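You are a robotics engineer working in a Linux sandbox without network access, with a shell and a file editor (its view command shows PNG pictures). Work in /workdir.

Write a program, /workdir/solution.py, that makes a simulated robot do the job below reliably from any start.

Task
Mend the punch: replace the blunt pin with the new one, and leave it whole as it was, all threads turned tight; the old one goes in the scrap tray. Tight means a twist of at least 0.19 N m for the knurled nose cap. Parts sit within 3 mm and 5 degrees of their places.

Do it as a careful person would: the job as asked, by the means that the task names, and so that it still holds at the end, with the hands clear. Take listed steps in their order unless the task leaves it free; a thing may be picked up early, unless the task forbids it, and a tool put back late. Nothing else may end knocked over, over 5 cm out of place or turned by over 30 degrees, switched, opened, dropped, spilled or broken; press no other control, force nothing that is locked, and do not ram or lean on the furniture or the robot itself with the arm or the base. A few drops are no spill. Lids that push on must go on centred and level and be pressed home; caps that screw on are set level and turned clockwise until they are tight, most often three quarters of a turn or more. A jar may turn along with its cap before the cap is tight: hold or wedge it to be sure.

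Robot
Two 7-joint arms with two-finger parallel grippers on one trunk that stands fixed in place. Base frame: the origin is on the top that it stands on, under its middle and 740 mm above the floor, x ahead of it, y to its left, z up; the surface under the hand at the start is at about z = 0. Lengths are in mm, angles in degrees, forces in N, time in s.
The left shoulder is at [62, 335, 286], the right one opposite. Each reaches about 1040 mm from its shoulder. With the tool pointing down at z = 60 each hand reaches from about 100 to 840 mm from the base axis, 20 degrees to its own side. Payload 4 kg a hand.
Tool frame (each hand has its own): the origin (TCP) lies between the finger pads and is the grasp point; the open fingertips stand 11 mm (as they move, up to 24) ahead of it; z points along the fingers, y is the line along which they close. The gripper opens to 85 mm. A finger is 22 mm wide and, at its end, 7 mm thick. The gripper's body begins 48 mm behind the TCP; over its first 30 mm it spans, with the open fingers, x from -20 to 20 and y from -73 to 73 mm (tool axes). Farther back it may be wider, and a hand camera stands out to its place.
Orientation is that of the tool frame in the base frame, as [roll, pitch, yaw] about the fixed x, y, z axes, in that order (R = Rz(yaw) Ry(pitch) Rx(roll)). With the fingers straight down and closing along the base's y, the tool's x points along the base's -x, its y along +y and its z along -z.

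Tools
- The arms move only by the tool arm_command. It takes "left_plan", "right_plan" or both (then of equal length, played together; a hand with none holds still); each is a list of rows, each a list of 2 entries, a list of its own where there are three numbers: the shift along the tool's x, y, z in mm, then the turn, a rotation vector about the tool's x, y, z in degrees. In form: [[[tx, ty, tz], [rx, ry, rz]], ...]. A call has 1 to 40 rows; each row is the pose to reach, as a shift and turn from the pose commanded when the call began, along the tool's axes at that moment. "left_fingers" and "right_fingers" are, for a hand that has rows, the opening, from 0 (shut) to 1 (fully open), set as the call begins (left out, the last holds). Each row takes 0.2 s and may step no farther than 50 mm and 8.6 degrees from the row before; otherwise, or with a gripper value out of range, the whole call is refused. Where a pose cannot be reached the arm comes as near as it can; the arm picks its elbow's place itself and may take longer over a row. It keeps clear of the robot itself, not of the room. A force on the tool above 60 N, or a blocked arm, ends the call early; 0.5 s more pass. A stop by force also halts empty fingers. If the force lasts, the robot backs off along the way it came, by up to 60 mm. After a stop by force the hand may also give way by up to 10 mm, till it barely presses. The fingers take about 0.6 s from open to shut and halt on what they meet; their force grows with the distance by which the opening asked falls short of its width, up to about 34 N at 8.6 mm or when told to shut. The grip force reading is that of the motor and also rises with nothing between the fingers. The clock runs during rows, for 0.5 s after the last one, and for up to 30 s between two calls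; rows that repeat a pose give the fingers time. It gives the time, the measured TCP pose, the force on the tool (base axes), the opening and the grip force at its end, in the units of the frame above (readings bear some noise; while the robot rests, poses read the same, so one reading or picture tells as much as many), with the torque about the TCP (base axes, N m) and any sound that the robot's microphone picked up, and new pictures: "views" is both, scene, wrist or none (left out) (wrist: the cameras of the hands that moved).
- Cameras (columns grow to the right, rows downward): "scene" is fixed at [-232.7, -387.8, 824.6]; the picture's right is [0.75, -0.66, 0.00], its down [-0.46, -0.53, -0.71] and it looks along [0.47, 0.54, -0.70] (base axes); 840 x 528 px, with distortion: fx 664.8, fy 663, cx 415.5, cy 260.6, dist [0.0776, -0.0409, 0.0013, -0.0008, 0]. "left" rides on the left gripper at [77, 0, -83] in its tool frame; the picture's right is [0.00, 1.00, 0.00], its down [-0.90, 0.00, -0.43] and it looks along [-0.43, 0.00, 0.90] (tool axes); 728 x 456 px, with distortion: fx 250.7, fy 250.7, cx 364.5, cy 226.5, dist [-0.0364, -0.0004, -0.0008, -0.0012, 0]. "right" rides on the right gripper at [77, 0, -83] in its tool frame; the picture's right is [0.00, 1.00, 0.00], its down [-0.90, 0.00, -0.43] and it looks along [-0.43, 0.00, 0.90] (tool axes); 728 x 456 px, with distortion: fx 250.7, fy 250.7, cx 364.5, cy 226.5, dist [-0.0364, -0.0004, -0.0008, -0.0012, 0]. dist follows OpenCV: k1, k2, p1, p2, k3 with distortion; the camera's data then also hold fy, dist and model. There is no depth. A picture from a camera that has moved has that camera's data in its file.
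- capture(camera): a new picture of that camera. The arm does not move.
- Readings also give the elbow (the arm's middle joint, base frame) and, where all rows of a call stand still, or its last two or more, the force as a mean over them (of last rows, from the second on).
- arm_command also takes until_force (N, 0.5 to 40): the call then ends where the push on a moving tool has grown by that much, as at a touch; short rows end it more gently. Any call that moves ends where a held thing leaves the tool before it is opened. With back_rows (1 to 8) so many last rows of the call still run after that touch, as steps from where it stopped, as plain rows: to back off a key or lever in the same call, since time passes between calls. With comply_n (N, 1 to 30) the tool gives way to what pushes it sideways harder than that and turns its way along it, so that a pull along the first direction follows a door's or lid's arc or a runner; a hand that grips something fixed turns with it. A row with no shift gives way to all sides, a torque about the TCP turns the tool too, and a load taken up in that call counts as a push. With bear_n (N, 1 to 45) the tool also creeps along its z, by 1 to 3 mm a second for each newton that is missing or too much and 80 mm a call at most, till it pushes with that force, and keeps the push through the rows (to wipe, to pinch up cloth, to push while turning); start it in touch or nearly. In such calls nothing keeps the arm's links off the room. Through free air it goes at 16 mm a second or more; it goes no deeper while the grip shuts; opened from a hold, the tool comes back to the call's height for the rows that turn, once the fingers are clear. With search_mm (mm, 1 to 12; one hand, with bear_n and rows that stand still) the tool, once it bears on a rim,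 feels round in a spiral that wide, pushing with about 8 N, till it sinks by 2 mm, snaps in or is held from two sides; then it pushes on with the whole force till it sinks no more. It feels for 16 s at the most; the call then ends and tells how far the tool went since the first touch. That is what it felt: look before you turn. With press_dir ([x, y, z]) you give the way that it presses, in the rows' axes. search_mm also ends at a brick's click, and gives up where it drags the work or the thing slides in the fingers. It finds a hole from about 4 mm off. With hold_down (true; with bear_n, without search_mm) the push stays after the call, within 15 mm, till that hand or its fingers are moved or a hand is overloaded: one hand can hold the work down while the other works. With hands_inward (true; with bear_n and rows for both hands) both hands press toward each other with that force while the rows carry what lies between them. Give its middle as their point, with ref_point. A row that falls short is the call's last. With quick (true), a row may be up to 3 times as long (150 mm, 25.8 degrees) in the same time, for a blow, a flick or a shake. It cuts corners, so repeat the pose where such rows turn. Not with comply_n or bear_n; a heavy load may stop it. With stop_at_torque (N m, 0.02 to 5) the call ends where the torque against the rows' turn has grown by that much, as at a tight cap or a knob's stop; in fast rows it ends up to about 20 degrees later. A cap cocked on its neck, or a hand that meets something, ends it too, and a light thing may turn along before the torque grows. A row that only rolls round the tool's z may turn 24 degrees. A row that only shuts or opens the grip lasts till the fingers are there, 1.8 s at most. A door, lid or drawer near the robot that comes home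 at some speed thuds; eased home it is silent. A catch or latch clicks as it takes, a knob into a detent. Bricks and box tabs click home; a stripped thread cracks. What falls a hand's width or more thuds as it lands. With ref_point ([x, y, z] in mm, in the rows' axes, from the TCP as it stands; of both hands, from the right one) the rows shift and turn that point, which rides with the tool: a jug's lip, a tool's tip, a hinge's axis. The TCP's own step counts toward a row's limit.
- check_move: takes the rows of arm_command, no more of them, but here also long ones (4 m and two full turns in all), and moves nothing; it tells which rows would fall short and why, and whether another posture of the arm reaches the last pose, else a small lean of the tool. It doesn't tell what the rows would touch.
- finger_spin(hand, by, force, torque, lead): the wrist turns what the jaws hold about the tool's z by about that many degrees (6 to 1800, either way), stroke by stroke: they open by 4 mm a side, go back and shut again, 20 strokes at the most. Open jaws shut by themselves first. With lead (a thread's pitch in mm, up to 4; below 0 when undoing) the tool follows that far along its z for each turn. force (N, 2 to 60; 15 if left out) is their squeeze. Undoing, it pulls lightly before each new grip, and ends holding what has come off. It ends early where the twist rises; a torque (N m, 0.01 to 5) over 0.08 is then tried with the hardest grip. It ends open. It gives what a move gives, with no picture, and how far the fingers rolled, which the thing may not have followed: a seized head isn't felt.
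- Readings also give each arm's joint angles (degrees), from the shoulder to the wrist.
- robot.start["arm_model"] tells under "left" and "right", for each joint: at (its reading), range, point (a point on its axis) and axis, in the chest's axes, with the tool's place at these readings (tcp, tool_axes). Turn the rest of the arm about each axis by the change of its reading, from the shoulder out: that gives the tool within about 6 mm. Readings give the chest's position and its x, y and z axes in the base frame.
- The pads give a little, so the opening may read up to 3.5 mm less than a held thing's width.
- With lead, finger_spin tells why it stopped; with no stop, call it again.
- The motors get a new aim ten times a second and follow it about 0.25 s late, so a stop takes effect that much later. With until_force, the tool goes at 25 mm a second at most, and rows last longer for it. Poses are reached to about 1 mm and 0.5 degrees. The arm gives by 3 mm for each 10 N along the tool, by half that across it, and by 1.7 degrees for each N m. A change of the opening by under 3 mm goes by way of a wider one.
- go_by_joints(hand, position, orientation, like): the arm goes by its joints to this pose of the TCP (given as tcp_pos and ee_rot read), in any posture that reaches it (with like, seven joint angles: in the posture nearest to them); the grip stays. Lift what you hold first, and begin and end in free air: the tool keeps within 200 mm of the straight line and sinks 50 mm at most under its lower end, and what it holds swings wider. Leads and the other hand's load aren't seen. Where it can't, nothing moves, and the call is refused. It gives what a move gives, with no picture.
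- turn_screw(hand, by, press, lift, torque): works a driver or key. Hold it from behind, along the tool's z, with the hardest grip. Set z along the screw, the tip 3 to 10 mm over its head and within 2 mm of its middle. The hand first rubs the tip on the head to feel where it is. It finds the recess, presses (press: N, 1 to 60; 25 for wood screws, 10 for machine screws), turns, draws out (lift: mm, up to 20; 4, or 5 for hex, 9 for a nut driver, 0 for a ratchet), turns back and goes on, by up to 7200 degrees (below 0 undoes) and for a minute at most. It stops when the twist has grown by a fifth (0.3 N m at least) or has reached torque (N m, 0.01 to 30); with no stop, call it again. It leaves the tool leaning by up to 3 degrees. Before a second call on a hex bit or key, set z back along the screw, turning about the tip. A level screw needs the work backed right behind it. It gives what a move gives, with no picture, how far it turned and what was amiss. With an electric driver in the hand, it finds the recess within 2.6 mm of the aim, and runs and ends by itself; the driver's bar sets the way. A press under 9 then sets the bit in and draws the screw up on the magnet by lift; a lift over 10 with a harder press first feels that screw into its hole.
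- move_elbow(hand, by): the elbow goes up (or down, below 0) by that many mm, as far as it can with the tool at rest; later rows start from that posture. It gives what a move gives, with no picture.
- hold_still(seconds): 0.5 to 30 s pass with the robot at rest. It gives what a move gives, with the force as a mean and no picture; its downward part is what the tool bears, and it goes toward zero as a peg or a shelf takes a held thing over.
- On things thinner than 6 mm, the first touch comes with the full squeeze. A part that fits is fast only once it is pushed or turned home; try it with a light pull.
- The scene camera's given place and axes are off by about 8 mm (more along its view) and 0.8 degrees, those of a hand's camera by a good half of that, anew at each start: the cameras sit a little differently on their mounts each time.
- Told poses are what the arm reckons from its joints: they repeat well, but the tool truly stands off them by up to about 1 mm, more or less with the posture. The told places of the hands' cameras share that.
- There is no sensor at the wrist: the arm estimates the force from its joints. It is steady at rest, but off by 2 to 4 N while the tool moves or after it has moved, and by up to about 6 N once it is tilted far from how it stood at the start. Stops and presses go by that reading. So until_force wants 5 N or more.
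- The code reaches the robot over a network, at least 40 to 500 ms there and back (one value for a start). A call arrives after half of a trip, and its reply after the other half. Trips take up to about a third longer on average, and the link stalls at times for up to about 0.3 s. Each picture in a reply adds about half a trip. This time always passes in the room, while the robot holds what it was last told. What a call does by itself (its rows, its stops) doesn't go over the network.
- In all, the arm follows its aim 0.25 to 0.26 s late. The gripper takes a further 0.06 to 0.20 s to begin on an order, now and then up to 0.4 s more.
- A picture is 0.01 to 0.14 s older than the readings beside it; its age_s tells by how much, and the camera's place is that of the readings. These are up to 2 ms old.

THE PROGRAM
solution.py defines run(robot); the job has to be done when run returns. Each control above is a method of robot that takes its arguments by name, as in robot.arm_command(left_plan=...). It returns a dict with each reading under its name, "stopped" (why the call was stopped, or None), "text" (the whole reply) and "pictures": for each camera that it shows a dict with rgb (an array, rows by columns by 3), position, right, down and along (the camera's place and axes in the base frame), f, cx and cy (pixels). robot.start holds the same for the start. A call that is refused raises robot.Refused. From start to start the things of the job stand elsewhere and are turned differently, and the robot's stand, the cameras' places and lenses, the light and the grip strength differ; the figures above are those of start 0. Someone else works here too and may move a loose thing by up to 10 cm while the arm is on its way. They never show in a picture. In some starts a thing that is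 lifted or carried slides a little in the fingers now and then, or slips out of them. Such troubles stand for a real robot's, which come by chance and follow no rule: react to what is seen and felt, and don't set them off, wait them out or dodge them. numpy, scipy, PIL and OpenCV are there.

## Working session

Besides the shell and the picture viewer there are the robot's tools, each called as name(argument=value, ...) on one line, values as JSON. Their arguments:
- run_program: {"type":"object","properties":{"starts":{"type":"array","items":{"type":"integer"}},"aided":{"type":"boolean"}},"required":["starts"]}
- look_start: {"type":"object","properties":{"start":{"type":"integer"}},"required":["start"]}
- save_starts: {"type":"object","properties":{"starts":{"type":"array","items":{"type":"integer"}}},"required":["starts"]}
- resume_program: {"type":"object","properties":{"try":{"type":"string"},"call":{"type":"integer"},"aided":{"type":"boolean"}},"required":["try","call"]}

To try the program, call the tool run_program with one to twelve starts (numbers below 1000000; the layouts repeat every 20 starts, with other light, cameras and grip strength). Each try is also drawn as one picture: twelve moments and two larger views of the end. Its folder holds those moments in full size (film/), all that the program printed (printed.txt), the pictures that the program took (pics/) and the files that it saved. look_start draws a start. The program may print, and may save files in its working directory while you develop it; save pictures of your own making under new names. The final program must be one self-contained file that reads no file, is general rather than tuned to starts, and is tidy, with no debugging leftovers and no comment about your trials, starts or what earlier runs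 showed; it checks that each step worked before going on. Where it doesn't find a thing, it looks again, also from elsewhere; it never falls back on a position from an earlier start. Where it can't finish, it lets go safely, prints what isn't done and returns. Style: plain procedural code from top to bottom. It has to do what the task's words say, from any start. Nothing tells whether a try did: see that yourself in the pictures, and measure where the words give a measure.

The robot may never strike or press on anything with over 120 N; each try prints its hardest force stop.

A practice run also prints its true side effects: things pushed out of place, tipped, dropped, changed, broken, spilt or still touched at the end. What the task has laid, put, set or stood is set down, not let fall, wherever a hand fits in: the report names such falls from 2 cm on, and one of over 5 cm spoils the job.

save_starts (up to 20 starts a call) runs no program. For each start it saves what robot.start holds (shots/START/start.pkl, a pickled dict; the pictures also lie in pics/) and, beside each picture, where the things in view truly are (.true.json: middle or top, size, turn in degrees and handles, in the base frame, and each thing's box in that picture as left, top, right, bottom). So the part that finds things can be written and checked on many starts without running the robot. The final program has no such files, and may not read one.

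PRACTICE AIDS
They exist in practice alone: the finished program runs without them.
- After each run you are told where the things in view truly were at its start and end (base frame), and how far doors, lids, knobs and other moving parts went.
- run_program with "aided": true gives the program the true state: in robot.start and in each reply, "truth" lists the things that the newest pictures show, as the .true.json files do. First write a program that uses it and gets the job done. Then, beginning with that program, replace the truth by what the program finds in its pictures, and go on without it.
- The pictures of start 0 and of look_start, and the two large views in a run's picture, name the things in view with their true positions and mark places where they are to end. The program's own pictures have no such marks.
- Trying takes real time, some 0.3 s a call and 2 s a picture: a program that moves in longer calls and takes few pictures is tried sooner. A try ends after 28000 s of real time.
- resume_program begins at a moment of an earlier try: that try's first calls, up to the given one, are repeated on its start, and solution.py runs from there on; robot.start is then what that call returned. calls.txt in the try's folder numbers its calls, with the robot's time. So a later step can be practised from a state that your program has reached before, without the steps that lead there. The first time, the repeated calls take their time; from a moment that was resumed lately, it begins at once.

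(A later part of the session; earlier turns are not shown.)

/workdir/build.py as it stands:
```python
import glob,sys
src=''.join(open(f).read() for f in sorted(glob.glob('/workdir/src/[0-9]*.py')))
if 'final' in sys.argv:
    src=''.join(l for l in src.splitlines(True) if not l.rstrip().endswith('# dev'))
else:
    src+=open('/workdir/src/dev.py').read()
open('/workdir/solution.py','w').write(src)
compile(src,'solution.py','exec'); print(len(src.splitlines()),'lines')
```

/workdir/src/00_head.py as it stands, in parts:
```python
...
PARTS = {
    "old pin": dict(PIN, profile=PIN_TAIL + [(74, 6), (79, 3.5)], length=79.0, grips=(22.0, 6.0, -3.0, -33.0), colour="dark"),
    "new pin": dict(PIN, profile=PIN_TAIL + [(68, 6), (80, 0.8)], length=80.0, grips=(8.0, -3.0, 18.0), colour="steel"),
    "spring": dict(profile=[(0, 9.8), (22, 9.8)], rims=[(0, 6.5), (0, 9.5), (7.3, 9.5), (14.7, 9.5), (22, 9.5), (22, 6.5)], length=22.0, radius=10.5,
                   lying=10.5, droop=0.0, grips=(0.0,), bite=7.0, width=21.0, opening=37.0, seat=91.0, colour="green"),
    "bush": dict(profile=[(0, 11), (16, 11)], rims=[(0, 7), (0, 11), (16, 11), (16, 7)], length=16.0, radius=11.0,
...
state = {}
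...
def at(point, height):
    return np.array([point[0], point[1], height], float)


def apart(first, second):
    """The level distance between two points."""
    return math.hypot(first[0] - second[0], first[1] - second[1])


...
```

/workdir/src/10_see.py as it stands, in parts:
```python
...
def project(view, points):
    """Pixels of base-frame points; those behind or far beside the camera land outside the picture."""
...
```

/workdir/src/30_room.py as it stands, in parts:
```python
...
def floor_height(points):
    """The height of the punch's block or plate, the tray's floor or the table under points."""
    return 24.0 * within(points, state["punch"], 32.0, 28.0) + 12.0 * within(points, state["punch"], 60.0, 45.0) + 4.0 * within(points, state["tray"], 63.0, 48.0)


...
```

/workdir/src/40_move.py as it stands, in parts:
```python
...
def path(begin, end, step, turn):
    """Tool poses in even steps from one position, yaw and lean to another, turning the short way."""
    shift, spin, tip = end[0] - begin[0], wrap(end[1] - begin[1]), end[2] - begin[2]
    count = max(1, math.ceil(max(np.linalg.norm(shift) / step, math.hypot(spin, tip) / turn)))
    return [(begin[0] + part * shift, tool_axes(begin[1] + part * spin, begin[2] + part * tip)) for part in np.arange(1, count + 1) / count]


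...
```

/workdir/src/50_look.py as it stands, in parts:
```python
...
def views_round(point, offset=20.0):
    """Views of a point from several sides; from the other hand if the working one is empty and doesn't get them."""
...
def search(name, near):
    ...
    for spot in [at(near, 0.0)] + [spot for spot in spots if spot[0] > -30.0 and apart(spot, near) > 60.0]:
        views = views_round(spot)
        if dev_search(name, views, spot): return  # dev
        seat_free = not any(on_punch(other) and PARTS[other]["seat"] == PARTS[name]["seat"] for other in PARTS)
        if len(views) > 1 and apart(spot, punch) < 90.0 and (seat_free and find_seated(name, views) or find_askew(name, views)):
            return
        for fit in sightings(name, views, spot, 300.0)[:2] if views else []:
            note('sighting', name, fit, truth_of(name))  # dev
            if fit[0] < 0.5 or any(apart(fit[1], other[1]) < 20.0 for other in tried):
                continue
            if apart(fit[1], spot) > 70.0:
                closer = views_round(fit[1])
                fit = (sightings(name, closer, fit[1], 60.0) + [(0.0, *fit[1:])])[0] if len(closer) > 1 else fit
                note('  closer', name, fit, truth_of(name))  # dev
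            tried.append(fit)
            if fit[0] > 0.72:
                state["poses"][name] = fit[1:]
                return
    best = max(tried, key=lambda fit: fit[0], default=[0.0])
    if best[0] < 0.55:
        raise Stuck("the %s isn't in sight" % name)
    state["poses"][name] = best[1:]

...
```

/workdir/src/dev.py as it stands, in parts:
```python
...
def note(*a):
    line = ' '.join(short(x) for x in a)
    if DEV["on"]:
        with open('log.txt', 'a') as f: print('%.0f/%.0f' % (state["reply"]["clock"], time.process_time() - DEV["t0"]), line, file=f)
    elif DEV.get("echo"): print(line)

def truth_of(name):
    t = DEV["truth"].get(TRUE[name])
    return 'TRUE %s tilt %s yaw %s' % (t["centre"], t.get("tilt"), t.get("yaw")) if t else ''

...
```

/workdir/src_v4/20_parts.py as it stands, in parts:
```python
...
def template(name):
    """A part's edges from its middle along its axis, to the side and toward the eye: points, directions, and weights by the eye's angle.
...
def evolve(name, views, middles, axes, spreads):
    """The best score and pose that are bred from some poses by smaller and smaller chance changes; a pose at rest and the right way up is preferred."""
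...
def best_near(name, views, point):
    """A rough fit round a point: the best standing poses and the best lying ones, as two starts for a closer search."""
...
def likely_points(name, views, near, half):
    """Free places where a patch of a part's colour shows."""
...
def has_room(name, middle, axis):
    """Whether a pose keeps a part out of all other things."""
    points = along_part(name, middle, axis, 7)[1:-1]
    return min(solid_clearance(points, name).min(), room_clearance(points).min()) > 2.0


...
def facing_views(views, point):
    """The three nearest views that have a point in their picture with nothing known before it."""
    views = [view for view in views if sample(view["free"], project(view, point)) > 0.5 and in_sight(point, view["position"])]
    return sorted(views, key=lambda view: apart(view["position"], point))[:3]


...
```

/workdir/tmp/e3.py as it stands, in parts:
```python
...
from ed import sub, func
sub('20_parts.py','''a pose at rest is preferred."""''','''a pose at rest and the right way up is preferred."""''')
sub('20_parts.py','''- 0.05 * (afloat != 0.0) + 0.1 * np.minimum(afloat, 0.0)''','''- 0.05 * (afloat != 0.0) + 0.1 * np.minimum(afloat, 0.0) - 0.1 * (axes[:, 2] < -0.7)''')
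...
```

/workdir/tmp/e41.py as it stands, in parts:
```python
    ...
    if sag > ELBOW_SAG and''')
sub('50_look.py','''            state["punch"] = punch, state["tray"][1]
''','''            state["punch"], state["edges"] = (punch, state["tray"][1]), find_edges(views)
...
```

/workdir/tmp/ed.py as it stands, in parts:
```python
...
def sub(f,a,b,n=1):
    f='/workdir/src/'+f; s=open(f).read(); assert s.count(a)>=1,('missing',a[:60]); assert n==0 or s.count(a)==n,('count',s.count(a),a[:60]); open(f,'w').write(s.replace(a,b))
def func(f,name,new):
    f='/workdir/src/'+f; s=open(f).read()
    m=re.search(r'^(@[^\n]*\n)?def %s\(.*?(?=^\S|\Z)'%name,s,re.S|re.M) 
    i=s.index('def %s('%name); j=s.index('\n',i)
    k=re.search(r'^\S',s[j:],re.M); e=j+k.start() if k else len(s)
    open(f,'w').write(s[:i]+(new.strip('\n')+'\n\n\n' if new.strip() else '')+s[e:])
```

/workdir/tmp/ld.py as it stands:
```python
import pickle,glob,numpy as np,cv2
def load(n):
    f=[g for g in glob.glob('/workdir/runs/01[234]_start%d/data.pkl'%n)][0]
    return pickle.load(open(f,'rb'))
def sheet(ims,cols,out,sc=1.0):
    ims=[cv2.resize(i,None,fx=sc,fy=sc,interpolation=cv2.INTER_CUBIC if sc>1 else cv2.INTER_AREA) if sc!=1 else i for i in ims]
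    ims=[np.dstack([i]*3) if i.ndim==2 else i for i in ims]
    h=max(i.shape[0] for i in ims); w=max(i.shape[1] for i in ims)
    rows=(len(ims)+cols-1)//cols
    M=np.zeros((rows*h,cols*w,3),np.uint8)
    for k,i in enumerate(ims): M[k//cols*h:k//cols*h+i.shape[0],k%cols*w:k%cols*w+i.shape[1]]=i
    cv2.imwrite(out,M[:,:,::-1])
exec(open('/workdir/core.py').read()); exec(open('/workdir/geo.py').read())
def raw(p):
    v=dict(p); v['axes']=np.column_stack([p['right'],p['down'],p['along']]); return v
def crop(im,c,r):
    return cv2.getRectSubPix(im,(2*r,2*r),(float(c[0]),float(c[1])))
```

```bash
cd /workdir && cat src/60_job.py
```

```text
# ---------------------------------------------------------------- taking parts

def grasp_position(name, offset, width, axes):
    """Where the TCP must be for the pads to close on a place along a part as it rests, clear of the ground."""
    middle, axis = state["poses"][name]
    point = middle + offset * axis
    headroom = (point[2] - floor_height(point) - 1.5 - 11.0 * abs(axes[2, 0])) / -axes[2, 2]
    return point - (fingertip(width) - min(PARTS[name]["bite"], headroom)) * axes[:, 2]


def on_collar(name, position, axes):
    """Whether the pads would meet a pin's collar."""
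    middle, axis = state["poses"][name]
    local = (middle - 17.0 * axis + np.linspace(-9.0, 9.0, 3)[:, None] * np.cross(axis, axes[:, 1]) - position) @ axes
    return "pin" in name and ((np.abs(local[:, 0]) < 12.5) & (local[:, 2] < fingertip(12.0) + 2.0)).any()


def upright_lean(name, axis):
    """The lean that stands a part upright whose axis is given in the tool frame; the spring and the bush have no top."""
    if abs(axis[1]) > 0.7:
        return 110.0
    lean = math.degrees(math.atan2(axis[0], -axis[2]))
    return wrap(2.0 * (lean - 20.0)) / 2.0 + 20.0 if name in ("spring", "bush") else lean


def level_lean(name, axis):
    """The lean that lays a part level whose axis is given in the tool frame."""
    return wrap(2.0 * (upright_lean(name, axis) + 70.0)) / 2.0 + 20.0


def lean_price(lean):
    """The price of having to set a part down at a lean."""
    return 0.7 * abs(lean) if -47.0 <= lean <= 68.0 else 200.0


def way_in(position, axes, direction, gap, top=0.0):
    """The shift along a direction that takes the hand from a pose to above all loose parts, and above a given top."""
    return direction * max(0.0, max(SAFE_HEIGHT, top + 16.0) - position[2] - hang(axes, gap)) / direction[2]


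def grasp_options(name, width, shifts):
    """Ways to take a part with the pads flat on its sides, or on its ends if the width is its length, and shifted off its middle.

    A grasp is dear if the part must be laid down again before it can be stood upright, or if it is like one that failed.
    """
    part, axis, loose = PARTS[name], state["poses"][name][1], not on_punch(name)
    leans = LEANS if loose else (-40.0, -25.0) if name == "old pin" else (0.0,)
    offsets = part["grips"][:1] if not loose else (0.0,) if width != part["width"] else part["grips"]
    target, options = state["tray" if name == "old pin" else "punch"][0], []
    for yaw, lean, offset, shift in itertools.product(bearing(axis) + YAWS, leans, offsets, shifts):
        axes = tool_axes(yaw, lean)
        position = grasp_position(name, offset, width, axes) + shift * heading(yaw)
        upright, level = upright_lean(name, axes.T @ axis), level_lean(name, axes.T @ axis)
        skew = abs(axes[:, 1] @ axis) if width == part["width"] else np.linalg.norm(np.cross(axes[:, 1], axis))
        if skew > 0.12 or on_collar(name, position, axes):
            continue
        cost = lean_price(level * 0.7) + abs(offset) if name == "old pin" else min(lean_price(upright), 150.0 + lean_price(level)) + 8.0 * offsets.index(offset)
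        cost += 0.3 * abs(lean) + sum(40.0 * ((axes.T @ failed).trace() > 2.7) for failed in state["failed"])
        if loose and not in_sight(state["poses"][name][0], position + axes @ CAMERA, name):
            cost += 40.0
        way = way_in(position, axes, -axes[:, 2], width + 16.0, 0.0 if loose else stack_top())
        for hand in HANDS if loose else [state["main"]]:
            onward = min(300.0, strain(hand, at(target, 120.0), tool_axes(bearing(target - SHOULDER[hand]), 0.0)))
            options.append((cost + onward + turning_cost(hand, yaw), hand, position, yaw, lean, way))
    return options


def reach_part(name):
    """Go to the way in of the best grasp and set the fingers; the grasp and its width.

    Narrow openings, the part's ends and grasps off its middle come last.
    """
    part = PARTS[name]
    widths = (part["width"],) if "pin" in name or abs(state["poses"][name][1][2]) > 0.3 else (part["width"], part["length"])
    for shifts, width, spare in itertools.product(((0.0,), (-6.0, 6.0)), widths, (16.0, 8.0)):
        chosen = approach(ranked(grasp_options(name, width, shifts), width + spare, name))
        if chosen:
            set_fingers(width + spare)
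            return *chosen, width
    raise Blocked("the %s can't be reached" % name)


def follow(name, position, yaw):
    """Look at a loose part again and carry a grasp along with its exact pose; None if it or another has been moved."""
    view, (middle, axis) = look(), state["poses"][name]
    if in_sight(middle, view["position"], name) and not confirm_part(name, view, 12.0):
        search(name, middle)
        return None
    if not all_in_place(view):
        return None
    spin = wrap(bearing(state["poses"][name][1]) - bearing(axis))
    return state["poses"][name][0] + Rotation.from_euler("z", spin, degrees=True).apply(position - middle), yaw + spin


def grip(name, width):
    """Shut the fingers on a part and note how it sits in them; False if they met something else."""
    position, axes = measured(state["hand"])
    set_fingers(0.0)
    if abs(finger_gap() - width) > 3.5:
        return False
    middle, axis = state["poses"].pop(name)
    axis = unit(axes.T @ axis * ([1.0, 0.0, 1.0] if width == PARTS[name]["width"] else [0.0, 1.0, 0.0]))
    if (tool_axes(0.0, upright_lean(name, axis)) @ axis)[2] < -0.5:
        axis = -axis
    state["held"], state["width"], state["failed"] = (name, axes.T @ (middle - position) * [1.0, 0.0, 1.0], axis), width, []
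    return True


def held_pose():
    """The held part's pose in the base frame."""
    position, axes = measured(state["hand"])
    return position + axes @ state["held"][1], axes @ state["held"][2]


def draw_off():
    """Draw the held part straight up off the punch, from as deep as its seat."""
    name = state["held"][0]
    if not move(aim()[0] + (stack_top() + 16.0 + slack() - along_part(name, *seated(name))[0, 2]) * UP, step=4.0, until_force=25):
        raise Stuck("the %s doesn't come off the punch" % name)


def back_off():
    """Draw the hand back along its own axis to above the loose parts."""
    position, axes = state["aim"][state["hand"]]
    way = way_in(position, axes, -axes[:, 2], finger_gap())
    move(position - max(45.0, np.linalg.norm(way)) * axes[:, 2], step=20.0)


def pick(name):
    """Take a part from the punch or the table; False if it wasn't as expected, in which case it has been found anew."""
    loose = not on_punch(name)
    position, yaw, lean, width = reach_part(name)
    opening = finger_gap()
    if loose:
        grasp = follow(name, position, yaw)
        if not grasp:
            return False
        position, yaw = grasp
    axes = tool_axes(yaw, lean)
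    glide(position + axes[:, 2] * ((aim()[0] - position) @ axes[:, 2]), yaw, lean)
    if feel_to(position) and grip(name, width):
        if loose:
            move(aim()[0] + 8.0 * UP, step=4.0)
            back_off()
        else:
            draw_off()
        return True
    state["failed"].append(axes)
    set_fingers(opening)
    back_off()
    search(name, state["poses"][name][0])
    return False


# ---------------------------------------------------------------- putting parts down

def let_go():
    """Open the fingers, note where the part was left, and draw back."""
    name = state["held"][0]
    state["poses"][name], state["held"] = held_pose(), None
    set_fingers(state["width"] + 16.0)
    back_off()


def setting(point, yaw, lean):
    """The TCP's pose and way in with which the held part comes down on the ground with its middle over a point."""
    axes = tool_axes(yaw, lean)
    position = at(point - axes @ state["held"][1], floor_height(point) - hang(axes, state["width"]))
    return position, yaw, lean, way_in(position, axes, UP, state["width"])


def set_down(position, leeway):
    """Lower the held part to a position until it is borne, and let go; False if it met something more than a leeway higher up."""
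    feel_to(position + 12.0 * UP)
    move(position - 8.0 * UP, step=2.0, until_force=6)
    if aim()[0][2] > position[2] + leeway:
        return False
    let_go()
    return True


def parking_spots():
    """The best bare spots of the table with their prices: near the punch and in easy reach, but well away from all other things."""
    hand, punch, others = state["hand"], state["punch"][0], [state["poses"][name][0] for name in loose_parts()]
    spots = grid(punch, 300.0, 25.0, 0.0).reshape(-1, 3)
    bare = ndimage.minimum_filter(ndimage.uniform_filter(state["bare"], 3), 13)[map_cells(spots)[:2]] > 0.5
    rooms = np.minimum(solid_clearance(spots + 5.0 * UP), room_clearance(spots + 5.0 * UP))
    priced = []
    for spot, room in zip(spots[bare & (rooms > 45.0)], rooms[bare & (rooms > 45.0)]):
        crowding = sum(max(0.0, 120.0 - apart(spot, other)) for other in others) + max(0.0, 170.0 - apart(spot, state["tray"][0]))
        reach = min(100.0, strain(hand, at(spot, 35.0), tool_axes(bearing(spot - SHOULDER[hand]), 0.0)))
        priced.append((0.15 * apart(spot, punch) + 0.5 * (crowding + reach + max(0.0, 80.0 - room) + max(0.0, 190.0 - spot[0])), spot))
    return sorted(priced, key=lambda entry: entry[0])[:80]


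def regrasp_price(name, spot, top):
    """The price of the leaning grasp that can stand a part upright which lies at a spot with its top toward a bearing."""
    options = []
    for yaw, lean, shift in ((top, -35.0, 22.0), (top + 180.0, 55.0, 31.0)):
        position, way = at(spot, 25.0) + shift * heading(top), -130.0 * tool_axes(yaw, lean)[:, 2]
        options.append((0.5 * max(0.0, 220.0 - position[0] - way[0]), state["main"], position, yaw, lean, way))
    return min((option[0] for option in ranked(options, PARTS[name]["opening"])), default=300.0)


def parking_options():
    """Ways to put the held part on the table: upright if the hand can lean so, or else lying so that a leaning grasp can follow."""
    hand, (name, _, axis) = state["hand"], state["held"]
    upright = lean_price(upright_lean(name, axis)) < 100.0
    lean = upright_lean(name, axis) if upright else level_lean(name, axis)
    for (price, spot), yaw in itertools.product(parking_spots(), YAWS[::3]):
        position, way = setting(spot, yaw, lean)[::3]
        if strain(hand, position, tool_axes(yaw, lean)) < math.inf:
            onward = 0.0 if upright else regrasp_price(name, spot, bearing(tool_axes(yaw, lean) @ axis))
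            yield price + onward + turning_cost(hand, yaw), hand, position, yaw, lean, way


def set_aside():
    """Put the held part on a bare spot of the table that hasn't been tried, and see that it stays there."""
    name = state["held"][0]
    for _ in range(4):
        chosen = approach(ranked(parking_options(), state["width"] + 16.0))
        if not chosen:
            break
        if not all_in_place(look()):
            continue
        state["bare"][map_cells(grid(held_pose()[0], 8.0, 4.0, 0.0).reshape(-1, 3))[:2]] = 0.0
        if set_down(chosen[0], slack() + 22.0):
            state["poses"][name] = settled(name, *state["poses"][name])
            if not confirm_part(name, look(), 8.0):
                search(name, state["poses"][name][0])
            return
    raise Stuck("there is no room to set the %s down" % name)


def scrap():
    """Lay the held pin in the tray, as flat as the tray's rim lets the hand come; set it aside for a new grasp if that fails."""
    hand, (name, _, axis) = state["hand"], state["held"]
    level = level_lean(name, axis)
    for _ in range(3):
        middle, turn = state["tray"]
        options = [(20.0 * abs(math.sin(math.radians(swing))) + 0.5 * abs(level + tilt) + 0.1 * abs(tilt), hand, *setting(middle, turn + swing, level + tilt))
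                   for swing in YAWS for tilt in (-28.0, -15.0, 0.0, 15.0, 28.0)]
        chosen = approach(ranked(options, PARTS[name]["opening"], load=True))
        if not chosen:
            break
        if check_tray() and set_down(chosen[0], 14.0):
            score, *pose = best_near(name, [look()], state["poses"][name][0])[1]
            state["poses"][name] = pose
            note('in tray', score, pose, truth_of(name))  # dev
            if score < 0.7 or not in_tray(name):
                search(name, middle)
            return
        locate_tray()
    set_aside()


def fit():
    """Set the held part on the punch, feeling for its seat; set it aside if it is held the wrong way for that."""
    hand, (name, middle, axis) = state["hand"], state["held"]
    lean, seat = upright_lean(name, axis), seated(name)[0]
    way = (stack_top() + 10.0 + slack() + PARTS[name]["length"] / 2.0 - seat[2]) * UP
    options = [(turning_cost(hand, yaw), hand, seat + 6.0 * UP - tool_axes(yaw, lean) @ middle, yaw, lean, way) for yaw in YAWS]
    stack = {other: state["poses"].pop(other) for other in list(state["poses"]) if on_punch(other)}
    best = ranked(options, PARTS[name]["opening"]) if lean_price(lean) < 100.0 else []
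    state["poses"].update(stack)
    chosen = approach(best)
    if not chosen:
        return set_aside()
    look()  # dev
    position = chosen[0] - 6.0 * UP
    position = position + dev_offset(name)  # dev
    dev_perch(position)  # dev
    glide(at(position, aim()[0][2]))
    move(position - 6.0 * UP, step=3.0, until_force=7)
    if aim()[0][2] > position[2] + 2.5:
        down = state["aim"][hand][1].T @ -UP
        play([state["aim"][hand]] * 3, bear_n=6, search_mm=5, press_dir=down.tolist())
    note('fit', name, aim()[0] - position)  # dev
    if aim()[0][2] > position[2] + 14.0:
        if name == "cap" and aim()[0][2] > position[2] + 40.0:
            state["held"] = name, middle, -axis
        draw_off()
        return set_aside()
    let_go()
    if not find_seated(name, [look()]):
        search(name, seat)


# ---------------------------------------------------------------- the cap's thread

def cap_height():
    """The TCP's height for turning the cap where it now is on its thread."""
    return grasp_position("cap", PARTS["cap"]["grips"][0], PARTS["cap"]["width"], tool_axes(0.0, 0.0))[2]


def cap_rise():
    """How far the cap stands over the place where its thread begins."""
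    return state["poses"]["cap"][0][2] - PARTS["cap"]["seat"]


def reach_cap(side):
    """Bring the main hand's open fingers round the cap, rolled to one end of a stroke."""
    hand = state["main"]
    use_hand(hand)
    outward, position = bearing(state["punch"][0] - SHOULDER[hand]), at(state["punch"][0], cap_height())
    options = [(abs(shift), hand, position, outward + shift + side * STROKE / 2.0, 0.0, (180.0 - position[2]) * UP) for shift in (0.0, 30.0, -30.0)]
    if not approach(ranked(options, PARTS["cap"]["opening"], "cap")):
        raise Stuck("the cap can't be reached")
    set_fingers(PARTS["cap"]["opening"])
    glide(at(position, 165.0))
    if not feel_to(position):
        raise Stuck("something is in the way of the cap")


def turn_cap(angle, pace, shift, **options):
    """Grip the cap, turn it and then pull or press a little; False if the turn was stopped."""
    yaw = aim()[1]
    free = roll(angle, pace, aim()[0][2] + shift, 0.0, **options)
    if abs(finger_gap() - PARTS["cap"]["width"]) > 3.5:
        raise Stuck("the fingers don't meet the cap")
    state["poses"]["cap"] = seated("cap", np.clip(cap_rise() + THREAD_PITCH * wrap(aim()[1] - yaw) / 360.0, -THREAD_LENGTH, 0.0))
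    return free


def roll_back(yaw):
    """Let go of the cap and roll back to the beginning of a stroke."""
    roll(wrap(yaw - aim()[1]) + 0.01, height=cap_height(), gap=PARTS["cap"]["opening"])
    if apart(measured(state["hand"])[0], state["punch"][0]) > 1.2:
        glide(at(state["punch"][0], cap_height()), yaw, 0.0)


def unscrew_cap():
    """Turn the cap off stroke by stroke, until a light pull lifts it, and draw it off."""
    reach_cap(-1.0)
    yaw = aim()[1]
    for stroke in range(22):
        before = measured(state["hand"])[0][2]
        turn_cap(STROKE, 12.0 if stroke == 0 else 22.0, 5.0 if stroke >= 7 else 0.0)
        if measured(state["hand"])[0][2] - before > 3.4:
            state["poses"]["cap"] = seated("cap", cap_rise() + 4.0)
            if grip("cap", PARTS["cap"]["width"]):
                draw_off()
                return True
        roll_back(yaw)
    raise Stuck("the cap doesn't come loose")


def twist():
    """The torque with which the cap resists being turned clockwise, as read."""
    return state["reply"][state["hand"] + "_wrist_torque"][2]


def tighten(yaw):
    """Turn the cap on in small steps, let go and roll back; True if it bore a twist that shows it tight."""
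    set_fingers(0.0)
    rest = twist()
    for _ in range(14):
        roll(-1.5)
        if twist() - rest > TIGHT_TWIST + 0.1:
            break
    loaded = twist()
    set_fingers(PARTS["cap"]["opening"])
    note('tight', rest, loaded, twist())  # dev
    borne = loaded - twist()
    roll_back(yaw)
    return borne > TIGHT_TWIST


def screw_cap_on():
    """Run the cap down, slowly toward the end of its thread, until it has twice proved tight, and see that it is down."""
    reach_cap(1.0)
    yaw = aim()[1]
    for stroke in range(20):
        to_go = cap_rise() + THREAD_LENGTH
        free = turn_cap(-STROKE, 22.0 if to_go > 1.0 else 6.0, -1.0, stop_at_torque=0.3)
        note('turned', stroke, free, to_go, twist())  # dev
        roll_back(yaw)
        if (not free or to_go < 0.1) and tighten(yaw) and tighten(yaw):
            back_off()
            scores = match("cap", [look()], np.array([seated("cap", -THREAD_LENGTH - 1.0)[0], seated("cap")[0]]), UP)
            note('down', scores, truth_of('cap'))  # dev
            if stroke < 6 and scores[0] < scores[1]:
                raise Stuck("the cap has jammed high on its thread")
            return
    raise Stuck("the cap doesn't come tight")


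# ---------------------------------------------------------------- the job

def choose_hand():
    """The hand that reaches both the punch and the tray most easily."""
    punch, (tray, turn) = state["punch"][0], state["tray"]

    def price(hand):
        laying = min(strain(hand, at(tray, 45.0), tool_axes(turn + end, 22.0)) for end in (0.0, 180.0))
        return strain(hand, at(punch, 105.0), tool_axes(bearing(punch - SHOULDER[hand]), 0.0)) + laying + 0.1 * apart(punch, SHOULDER[hand])

    return min(HANDS, key=price)


def prepare():
    """Find everything, choose the hand that does the work, and stow the other."""
    views = survey()
    state["main"] = choose_hand()
    state["hand"] = next(hand for hand in HANDS if hand != state["main"])
    stow()
    state["hand"] = state["main"]
    state["poses"] = {name: seated(name) for name in ("old pin", "cap")}
    map_room(views, 0.0)
    use_hand(state["main"])
    views = [read_view(picture) for picture in state["pictures"]]
    own = [view for view in views if view["hand"] == state["main"]]
    state["tray"] = find_tray(own, state["tray"][0], 60.0) or state["tray"]
    state["poses"] = {name: seated(name, -THREAD_LENGTH * (name == "cap")) for name in ("old pin", "spring", "bush", "cap")}
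    map_room(views, 130.0)
    dev_search("new pin", own, state["punch"][0])  # dev
    fits = sightings("new pin", own, state["punch"][0], 420.0)
    note('first sight', fits[:2], truth_of("new pin"))  # dev
    if fits and fits[0][0] > 0.8:
        state["poses"]["new pin"] = fits[0][1:]
    else:
        search("new pin", fits[0][1] if fits else state["punch"][0])
    map_room(views, 0.0)


def off_punch(name):
    return not on_punch(name)


def on_seat(name):
    return np.linalg.norm(state["poses"][name][0] - seated(name)[0]) < 5.0


def transfer(name, put, done, may_clear=True):
    """Take a part and put it down until it is seen to be where it belongs; find it after a drop, and clear away a part that blocks it."""
    near = state["punch"][0]
    for _ in range(10):
        if name not in state["poses"]:
            search(name, near)
        if done(name):
            return
        try:
            if unscrew_cap() if name == "cap" and on_punch(name) and cap_rise() < -4.0 else pick(name):
                put()
        except Dropped:
            near, state["held"] = held_pose()[0], None
            note('DROPPED', name, near)  # dev
        except Blocked:
            place = state["poses"][name][0]
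            distance, neighbour = min(((apart(state["poses"][other][0], place), other) for other in loose_parts() if other != name), default=(math.inf, None))
            if distance > 90.0 or not may_clear:
                raise
            note('CLEAR', neighbour, distance)  # dev
            transfer(neighbour, set_aside, lambda other: apart(state["poses"][other][0], place) > distance + 20.0, False)
    raise Stuck("the %s doesn't get where it belongs" % name)


def give_up():
    """Set down what is held and raise the hand."""
    try:
        if state["held"]:
            set_aside()
    except (Stuck, Dropped, state["robot"].Refused):
        pass
    if state["held"]:
        state["held"] = None
        feel_to(at(aim()[0], 25.0))
    set_fingers(60.0)
    move(at(aim()[0], max(aim()[0][2], 300.0)))


def run(robot):
    state.clear()
    state.update(robot=robot, reply=robot.start, hand="left", held=None, failed=[], pictures=[], poses={}, hue={}, mount={})
    state.update({"aim": {hand: measured(hand) for hand in HANDS}, "punch by": {}})
    steps = [("find the punch, the tray and the new pin", prepare)]
    steps += [("take the %s off" % name, functools.partial(transfer, name, set_aside, off_punch)) for name in ("cap", "bush", "spring")]
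    steps += [("scrap the old pin", functools.partial(transfer, "old pin", scrap, in_tray))]
    steps += [("fit the %s" % name, functools.partial(transfer, name, fit, on_seat)) for name in ("new pin", "spring", "bush", "cap")]
    steps += [("tighten the cap", screw_cap_on)]
    steps = dev_steps(steps)  # dev
    for number, (label, step) in enumerate(steps):
        note('=====', label)  # dev
        try:
            step()
        except (Stuck, robot.Refused) as trouble:
            note('STUCK', trouble)  # dev
            if DEV.get("go on"): give_up(); continue  # dev
            print("Stopped: %s. Not done: %s." % (trouble, "; ".join(label for label, _ in steps[number:])))
            return give_up()
    glide(at(aim()[0], 260.0))
    print("The punch is mended and the old pin is in the scrap tray.")
```

```bash
cd /workdir && cat tmp/t28.py tmp/rl.py tmp/ed.py tmp/ev.sh tmp/tr.sh; cat src/dev.py; ls runs | tail -15
```

```text
exec(open('/workdir/tmp/t12.py').read().split("if __name__=='__main__':\n  for")[0])
import re,os
from multiprocessing import Pool
cv2.setNumThreads(1)
jobs=[]
for run in sorted(glob.glob('/workdir/runs/0[23]*')):
    if int(run.split('/')[-1][:3])<24 or not os.path.exists(run+'/room.npz'): continue
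    pics=[];last=None
    for l in open(run+'/log.txt'):
        m=re.search(r'sighting (.*?) \((\S+) \[(.*?)\] \[(.*?)\]\) TRUE (\[.*?\])',l)
        if m: last=m; pics=[]
        m=re.search(r'  pic (\d+)',l)
        if m: pics.append(int(m[1]))
        m=re.search(r'closer (.*?) \((\S+) \[(.*?)\]',l)
        if m and last and len(pics)>1 and len(pics)<4: jobs.append((run.split('/')[-1],last[1],float(last[2]),np.array(last[3].split(),float),np.array(last[4].split(),float),np.array(eval(last[5])),list(pics),float(m[2]),np.array(m[3].split(),float))); last=None
def f(j):
    run,name,s,mid,ax,t,pics,s2,mid2=j
    M=loadrun(run); V=[getview(M[i]) for i in pics]; setup(run,pics[-1],'left')
    F=facing_views(V,at(mid,floor_height(mid)+15))
    if len(F)<2: return None
    return evolve(name,F,mid[None],unit(ax)[None],(4.0, 3.0, 2.0, 2.0, 1.0, 1.0, 0.5, 0.5, 0.25, 0.0))
with Pool(2) as p: R=p.map(f,jobs)
T=[];Fa=[]
for j,r in zip(jobs,R):
    true=apart(j[3],j[5])<15
    (T if true else Fa).append((r[0] if r else -1,j[7],j[2],j[0],j[1],j[3].round(),apart(j[8],j[5])<15))
print(len(T),len(Fa))
for x in sorted(T,key=lambda x:x[0])[:16]: print('T',short(x))
for x in sorted(Fa,key=lambda x:-x[0])[:16]: print('F',short(x))
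import pickle,glob,sys,numpy as np,cv2
sys.path.insert(0,'/workdir/tmp')
from ld import sheet,crop
exec(open('/workdir/solution.py').read())
DEV['on']=False
def loadrun(r):
    d=glob.glob('/workdir/runs/'+r)[0]
    M=pickle.load(open(d+'/meta.pkl','rb'))
    fs=[f for f in sorted(glob.glob(d+'/pics/*.png'),key=lambda f:int(f.split('/')[-1].split('_')[0])) if not f.split('/')[-1].startswith('000')]
    for m,f in zip(M,fs[-len(M):]):
        m['file']=f; m['st']['hue']=M[-1]['st']['hue']; m['st']['mount']=M[-1]['st']['mount']
    return M
def getview(m):
    state.update(m['st']); v=dict(m); v.setdefault("load",[]); v['rgb']=cv2.imread(m['file'])[:,:,::-1].copy(); return read_view(v)
def draw(v,name,foot,axis,sc=1,im=None,col=(0,255,0)):
    if im is None: im=cv2.resize(v['rgb'],None,fx=sc,fy=sc,interpolation=cv2.INTER_CUBIC)
    for p in project(v,outline(name,foot,axis,v['position'])[0]):
        cv2.circle(im,(int(round((p[0]+.5)*sc-.5)),int(round((p[1]+.5)*sc-.5))),0 if sc<3 else 1,col,-1)
    return im
def tpose(m,name):
    t=m['truth'].get(TRUE[name]); return t
import re
def sub(f,a,b,n=1):
    f='/workdir/src/'+f; s=open(f).read(); assert s.count(a)>=1,('missing',a[:60]); assert n==0 or s.count(a)==n,('count',s.count(a),a[:60]); open(f,'w').write(s.replace(a,b))
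def func(f,name,new):
    f='/workdir/src/'+f; s=open(f).read()
    m=re.search(r'^(@[^\n]*\n)?def %s\(.*?(?=^\S|\Z)'%name,s,re.S|re.M) 
    i=s.index('def %s('%name); j=s.index('\n',i)
    k=re.search(r'^\S',s[j:],re.M); e=j+k.start() if k else len(s)
    open(f,'w').write(s[:i]+(new.strip('\n')+'\n\n\n' if new.strip() else '')+s[e:])
#!/bin/bash
# short event view of a run's log
grep -v '  mv\|  pic\|  still\|  elbow\|approach\|route\|turned\| tray (\|true pose' /workdir/runs/$1/log.txt | sed 's/ yaw -\?[0-9.]*$//; s/^\([0-9]*\)\/[0-9]*/\1/' | cut -c1-${2:-150}
#!/bin/bash
# troubles only
for d in /workdir/runs/$1; do r=$(basename $d); echo "## $r"; bash /workdir/tmp/ev.sh $r ${2:-150} | awk '/=====/{next} /calibrate|first sight/{next} /SEARCH new pin/ && !s {s=1; next} /confirm/{ if ($0 ~ /pin/) sc=$5; else sc=$4; if (sc>0.6) next} /on punch/{ if ($0 ~ /pin/) sc=$6; else sc=$5; if (sc>0.45) next} / fit /{ n=split($0,a,/[][ ]+/); if (a[n-1]<3 && a[n-1]>-3) next} /in tray/{ if ($4>0.75) next} /down/{next} {print}'; done


# ---------------------------------------------------------------- dev only
import pickle, time
TRUE = {"cap": "knurled nose cap", "bush": "bronze guide bush", "spring": "green die spring", "old pin": "blunt pin", "new pin": "new pin", "tray": "scrap tray"}
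DEV = {"truth": {}, "meta": [], "on": True, "t0": time.process_time()}

def short(x):
    if isinstance(x, np.ndarray): return '[' + ' '.join(short(v) for v in x) + ']'
    if isinstance(x, (float, np.floating)): return ('%.2f' if abs(x) < 3 else '%.1f') % x
    if isinstance(x, (list, tuple)): return '(' + ' '.join(short(v) for v in x) + ')'
    return str(x)

def note(*a):
    line = ' '.join(short(x) for x in a)
    if DEV["on"]:
        with open('log.txt', 'a') as f: print('%.0f/%.0f' % (state["reply"]["clock"], time.process_time() - DEV["t0"]), line, file=f)
    elif DEV.get("echo"): print(line)

def truth_of(name):
    t = DEV["truth"].get(TRUE[name])
    return 'TRUE %s tilt %s yaw %s' % (t["centre"], t.get("tilt"), t.get("yaw")) if t else ''

def note_move(hand, poses, options):
    r = state["reply"]; p, a = measured(hand)
    extra = [l for l in r['text'].split('\n') if not l.startswith(('left_', 'right_', 'chest', 'clock', 'left joints', 'right joints'))]
    note('  mv', hand[0], poses[-1][0], np.round(yaw_and_lean(a)).astype(int), 'e', p - poses[-1][0], 'F', np.array(r[hand + '_contact_force']), 'Tz', r[hand + '_wrist_torque'][2], 'g', r[hand + '_finger_gap'],
         'j', np.round(r[hand + '_joint angles']).astype(int), {k: v for k, v in options.items() if k != 'press_dir'} or '', extra or '')

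def note_picture(hand, reply):
    DEV["truth"] = {t["name"]: t for t in reply.get("truth", []) if "centre" in t}
    v = new_view(hand, reply["pictures"][hand], finger_gap()); v.pop("rgb")
    v.update(truth=DEV["truth"], clock=state["reply"]["clock"], st={k: pickle.loads(pickle.dumps(state.get(k))) for k in ("held", "poses", "hue", "mount", "punch", "tray", "edges")})
    DEV["meta"].append(v)
    pickle.dump(DEV["meta"], open('meta.pkl', 'wb'))
    note('  pic', len(DEV["meta"]) - 1, *( [state["held"][0], 'believed', held_pose()[0], truth_of(state["held"][0])] if state["held"] else []))

import random, json, os
DEV.update(json.load(open('/workdir/tmp/dev.json')) if os.path.exists('/workdir/tmp/dev.json') else {})
DEV.update(rng=random.Random(), carry=None, drops={}, seen={})

def dev_steps(steps):
    if DEV.get("skip tighten"): steps = steps[:-1]
    return steps

def dev_drop(poses, options):
    """Let the held part fall at a random distance along its carry."""
    if not state["held"]:
        DEV["carry"] = None
        return
    name = state["held"][0]
    if DEV["carry"] is None:
        chance = DEV.get("drop", 0) if DEV["drops"].get(name, 0) < DEV.get("drops each", 2) else 0
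        DEV["carry"] = DEV["rng"].uniform(25, 330) if DEV["rng"].random() < chance else 1e9
    if 'bear_n' in options: return
    hand = state["hand"]; at_ = state["aim"][hand][0]
    for i, (p, _) in enumerate(poses):
        DEV["carry"] -= np.linalg.norm(p - at_); at_ = p
        if DEV["carry"] < 0:
            DEV["drops"][name] = DEV["drops"].get(name, 0) + 1
            if i > 1:
                state["reply"] = state["robot"].arm_command(**{hand + "_plan": as_rows(poses[:i - 1])}, **options)
                state["aim"][hand] = measured(hand) if state["reply"]["stopped"] else poses[i - 2]
                if state["reply"]["stopped"]: DEV["carry"] = 1e9; return
            rest = poses[max(i - 1, 0):][:4]
            state["reply"] = state["robot"].arm_command(**{hand + "_plan": as_rows(rest), hand + "_fingers": (state["width"] + 5) / 85})
            state["aim"][hand] = measured(hand)
            note('INJECTED drop', name, held_pose()[0])
            raise Dropped()

def dev_offset(name):
    r = DEV.get("offset", 0)
    o = r * heading(aim()[1]) * DEV["rng"].choice((-1, 1)) * DEV["rng"].uniform(0.6, 1.0)
    if r: note('OFFSET', name, o)
    return o


def dev_search(name, views, spot):
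    """Record a search."""
    idx = [v["idx"] for v in views]
    t = next((DEV["meta"][i]["truth"][TRUE[name]] for i in idx[::-1] if TRUE[name] in DEV["meta"][i]["truth"]), None)
    note('SEARCH', name, spot, idx, t and (t["centre"], t["tilt"], t["yaw"]))
    DEV.setdefault("searches", []).append(dict(name=name, spot=spot, idx=idx, truth=t, poses=dict(state["poses"]), punch=state["punch"], tray=state["tray"], held=state["held"], mid=True))
    pickle.dump(DEV["searches"], open('searches.pkl', 'wb'))
    np.savez_compressed('room.npz', room=state["room"], bare=state["bare"]) if len(DEV["searches"]) <= 2 else None
    return False




def dev_perch(position):
    """Let the part fall just over the stack, a little off its axis."""
    name = state["held"][0]
    if DEV["rng"].random() < DEV.get("perch", 0) and not DEV["seen"].get(name):
        DEV["seen"][name] = 1
        o = heading(DEV["rng"].uniform(0, 360)) * DEV["rng"].uniform(2, {"new pin": 5, "cap": 12}.get(name, 7))
        glide(at(position + o, aim()[0][2] - slack() - 10))
        state["reply"] = state["robot"].arm_command(**{state["hand"] + "_plan": as_rows([state["aim"][state["hand"]]] * 3), state["hand"] + "_fingers": (state["width"] + 14) / 85})
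        note('INJECTED perch', name, o)
        raise Dropped()


033_start297
033_start298
033_start299
034_start297
034_start299
034_start300
034_start303
034_start304
034_start305
034_start308
034_start317
034_start319
034_start339
034_start351
034_start371
```

```bash
cd /workdir && cp -r src src_v5 && cat > tmp/e1.py <<'EOF'
import sys; sys.path.insert(0,'/workdir/tmp')
from ed import *
func('20_parts.py','sightings','''
def refined(name, views, fit):
    """The best fit that can be bred from a rough one."""
    return evolve(name, views, fit[1][None], fit[2][None], (4.0, 3.0, 2.0, 2.0, 1.0, 1.0, 0.5, 0.5, 0.25, 0.0))


def sightings(name, views, near, half, guesses=()):
    """The poses within a square, or near some guessed fits, in which a part may show, as (score, middle, axis) and the best first."""
    rough = []
    for point in likely_points(name, views, near, half):
        facing = facing_views(views, at(point, floor_height(point) + 15.0))
        rough += [(fit, facing) for fit in best_near(name, facing, point) if has_room(name, *fit[1:])] if len(facing) > 1 else []
    rough = sorted(rough, key=lambda entry: -entry[0][0])[:6] + [(fit, facing_views(views, fit[1])) for fit in guesses]
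    fits = [refined(name, facing, fit) if len(facing) > 1 else fit for fit, facing in rough]
    return sorted((fit for fit in fits if has_room(name, *fit[1:])), key=lambda fit: -fit[0])
''')
sub('50_look.py','''            if fit[0] < 0.5 or any(apart(fit[1], other[1]) < 20.0 for other in tried):
                continue
            if apart(fit[1], spot) > 70.0:
                closer = views_round(fit[1])
                fit = (sightings(name, closer, fit[1], 60.0) + [(0.0, *fit[1:])])[0] if len(closer) > 1 else fit
                note('  closer', name, fit, truth_of(name))  # dev
''','''            distant = apart(fit[1], spot) > 70.0
            if fit[0] < 0.5 or distant and any(apart(fit[1], other[1]) < 20.0 for other in tried):
                continue
            if distant:
                closer = views_round(fit[1])
                fit = (sightings(name, closer, fit[1], 60.0, [fit]) + [(0.0, *fit[1:])])[0] if len(closer) > 1 else fit
                note('  closer', name, fit, truth_of(name))  # dev
''')
EOF
python tmp/e1.py; python - <<'EOF'
import pickle,collections
D=pickle.load(open('/workdir/tmp/rings.pkl','rb'))
print(len(D)); print({k:(type(v) if k=='V' else v) for k,v in D[0].items()}); print(D[0]['V'][0].keys())
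EOF
cat tmp/t12.py | head -40
```

```text
169
{'run': '020_start21', 'name': 'spring', 'c': array([217.,  14.,  11.]), 'lying': False, 'V': <class 'list'>, 'idx': [21, 22, 23]}
dict_keys(['edges', 'free', 'green', 'bronze', 'rgb', 'position', 'axes', 'f', 'fy', 'cx', 'cy', 'dist'])
exec(open('/workdir/tmp/t10.py').read().split("if __name__")[0])
def hold(name,position,yaw,lean,width):
    axes=tool_axes(yaw,lean); middle,axis=state['poses'].pop(name)
    axis = unit(axes.T @ axis * ([1.0, 0.0, 1.0] if width == PARTS[name]["width"] else [0.0, 1.0, 0.0]))
    if (tool_axes(0.0, upright_lean(name, axis)) @ axis)[2] < -0.5: axis=-axis
    state['held'],state['width']=(name, axes.T @ (middle - position) * [1.0, 0.0, 1.0], axis), width
    state['aim'][state['hand']]=(position+90*UP,axes)
if __name__=='__main__':
  for run,k,name,pos,yaw,lean in (('023_start40',50,'spring',[378.2,189.8,27.3],-60,0),('023_start59',38,'new pin',[223.4,233.6,27.9],-15,-25),('023_start40',52,'bush',[270.5,41.6,29.3],3,0)):
    setup(run,k,'left'); hold(name,np.array(pos),yaw,lean,PARTS[name]['width'])
    print(name,short(state['held']),upright_lean(name,state['held'][2]),level_lean(name,state['held'][2]),len(list(parking_spots())))
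    t0=time.time(); O=ranked(parking_options(),state["width"]+16); print(len(O),time.time()-t0)
    for o in O[:4]: print(short(o[:5]),why(*o[1:],state['width']+16,None))
```

```bash
cd /workdir && python build.py && cat > tmp/t30.py <<'EOF'
exec(open('/workdir/tmp/rl.py').read())
D=pickle.load(open('/workdir/tmp/rings.pkl','rb'))
ims=[]
for d in [d for d in D if d['name']=='spring' and d['lying']][::3][:12]+[d for d in D if d['name']=='spring' and not d['lying']][::9][:6]:
    for v in d['V'][:3]:
        p=project(v,d['c'][None].astype(float))[0]
        im=cv2.getRectSubPix(v['rgb'],(56,56),(float(p[0]),float(p[1])))
        ims.append(cv2.resize(im,(168,168),interpolation=cv2.INTER_CUBIC))
while len(ims)%9: ims.append(0*ims[0])
cv2.imwrite('/workdir/tmp/o.png',np.vstack([np.hstack(ims[i:i+9]) for i in range(0,len(ims),9)])[:,:,::-1])
EOF
python tmp/t30.py
```

```text
1638 lines
```

View /workdir/tmp/o.png

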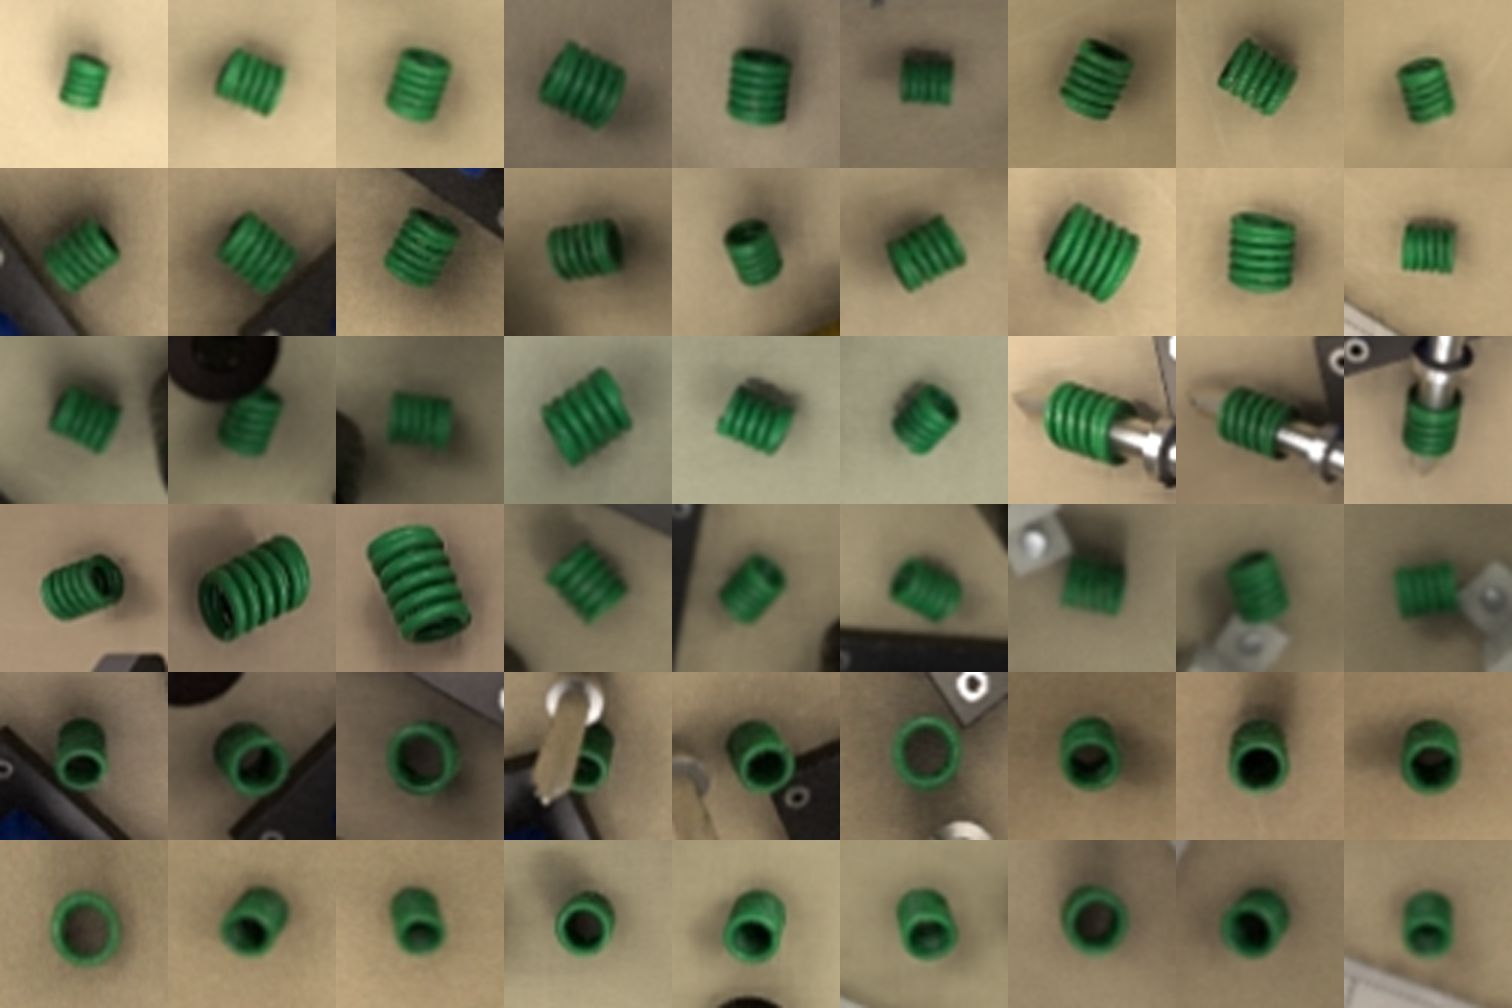

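```bash
cd /workdir && nproc && cat > tmp/t31.py <<'EOF'
exec(open('/workdir/tmp/rl.py').read())
from multiprocessing import Pool
cv2.setNumThreads(1)
D=[d for d in pickle.load(open('/workdir/tmp/rings.pkl','rb')) if d['name']=='spring']
state['punch']=(np.array([-900.,0,0]),0.); state['tray']=(np.array([-900.,0,0]),0.)
def floor_height(p): return 0*p[...,0]+FL[0]
FL=[0.]
VAR={
 'old':[(0, 6.5), (0, 9.5), (7.3, 9.5), (14.7, 9.5), (22, 9.5), (22, 6.5)],
 'c4':[(0, 6.5), (0, 9.5), (4.4,9.5),(8.8, 9.5), (13.2, 9.5),(17.6,9.5), (22, 9.5), (22, 6.5)],
 'c3':[(0, 6.5), (0, 9.5), (5.5,9.5),(11, 9.5), (16.5, 9.5), (22, 9.5), (22, 6.5)],
 'c5':[(0, 6.5), (0, 9.5), (3.7,9.5),(7.3, 9.5), (11, 9.5),(14.7,9.5),(18.3,9.5), (22, 9.5), (22, 6.5)],
 'bore2':[(0, 6.5),(0,6.5), (0, 9.5), (7.3, 9.5), (14.7, 9.5), (22, 9.5), (22, 6.5),(22,6.5)],
 'bore2c4':[(0, 6.5),(0,6.5), (0, 9.5), (4.4,9.5),(8.8, 9.5), (13.2, 9.5),(17.6,9.5), (22, 9.5), (22, 6.5),(22,6.5)],
}
def f(a):
    var,i=a; d=D[i]
    PARTS['spring']['rims']=VAR[var]; template.cache_clear()
    FL[0]=max(0.,d['c'][2]-11)
    st,ly=best_near('spring',d['V'],at(d['c'],0)+[2,-2,0])
    out=[refined('spring',d['V'],x) for x in (st,ly)]
    s=max([x[0] for x in out if abs(x[2][2])>.7],default=st[0]); l=max([x[0] for x in out if abs(x[2][2])<=.7],default=ly[0])
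    return s,l
if __name__=='__main__':
  for var in sys.argv[1:] or VAR:
    with Pool(2) as p: R=np.array(p.map(f,[(var,i) for i in range(len(D))]))
    ly=np.array([d['lying'] for d in D])
    m=R[:,0]-R[:,1]
    print(var,'LYING: st-ly worst',np.sort(m[ly])[::-1][:6].round(2),'score',np.sort(R[ly,1])[[0,1,2,3,19]].round(2),'| STANDING: worst',np.sort(m[~ly])[:6].round(2),'score',np.sort(R[~ly,0])[[0,1,2,3,25]].round(2),flush=True)
EOF
time python tmp/t31.py
```

```text
2
old LYING: st-ly worst [0.35 0.34 0.32 0.25 0.15 0.12] score [0.47 0.57 0.65 0.69 0.84] | STANDING: worst [0.4  0.42 0.44 0.45 0.45 0.47] score [0.91 0.91 0.94 0.94 1.22]
c4 LYING: st-ly worst [0.5  0.44 0.41 0.37 0.29 0.23] score [0.52 0.54 0.58 0.59 0.72] | STANDING: worst [0.32 0.39 0.4  0.46 0.46 0.48] score [0.91 0.91 0.92 0.93 1.21]
c3 LYING: st-ly worst [0.47 0.45 0.43 0.32 0.23 0.21] score [0.51 0.53 0.56 0.63 0.76] | STANDING: worst [0.23 0.41 0.41 0.45 0.45 0.47] score [0.91 0.91 0.93 0.93 1.21]
c5 LYING: st-ly worst [0.54 0.53 0.43 0.41 0.36 0.26] score [0.51 0.52 0.57 0.58 0.71] | STANDING: worst [0.39 0.4  0.47 0.48 0.49 0.5 ] score [0.9  0.91 0.92 0.92 1.2 ]
bore2 LYING: st-ly worst [ 0.25  0.19  0.09  0.04 -0.05 -0.08] score [0.64 0.66 0.73 0.75 0.91] | STANDING: worst [0.29 0.31 0.32 0.32 0.36 0.37] score [0.9  0.91 0.92 0.93 1.19]
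bore2c4 LYING: st-ly worst [0.39 0.36 0.3  0.25 0.21 0.11] score [0.49 0.58 0.63 0.67 0.79] | STANDING: worst [0.32 0.38 0.38 0.39 0.41 0.45] score [0.89 0.91 0.91 0.92 1.19]
real	1m42.355s
user	3m6.992s
sys	0m1.096s
```

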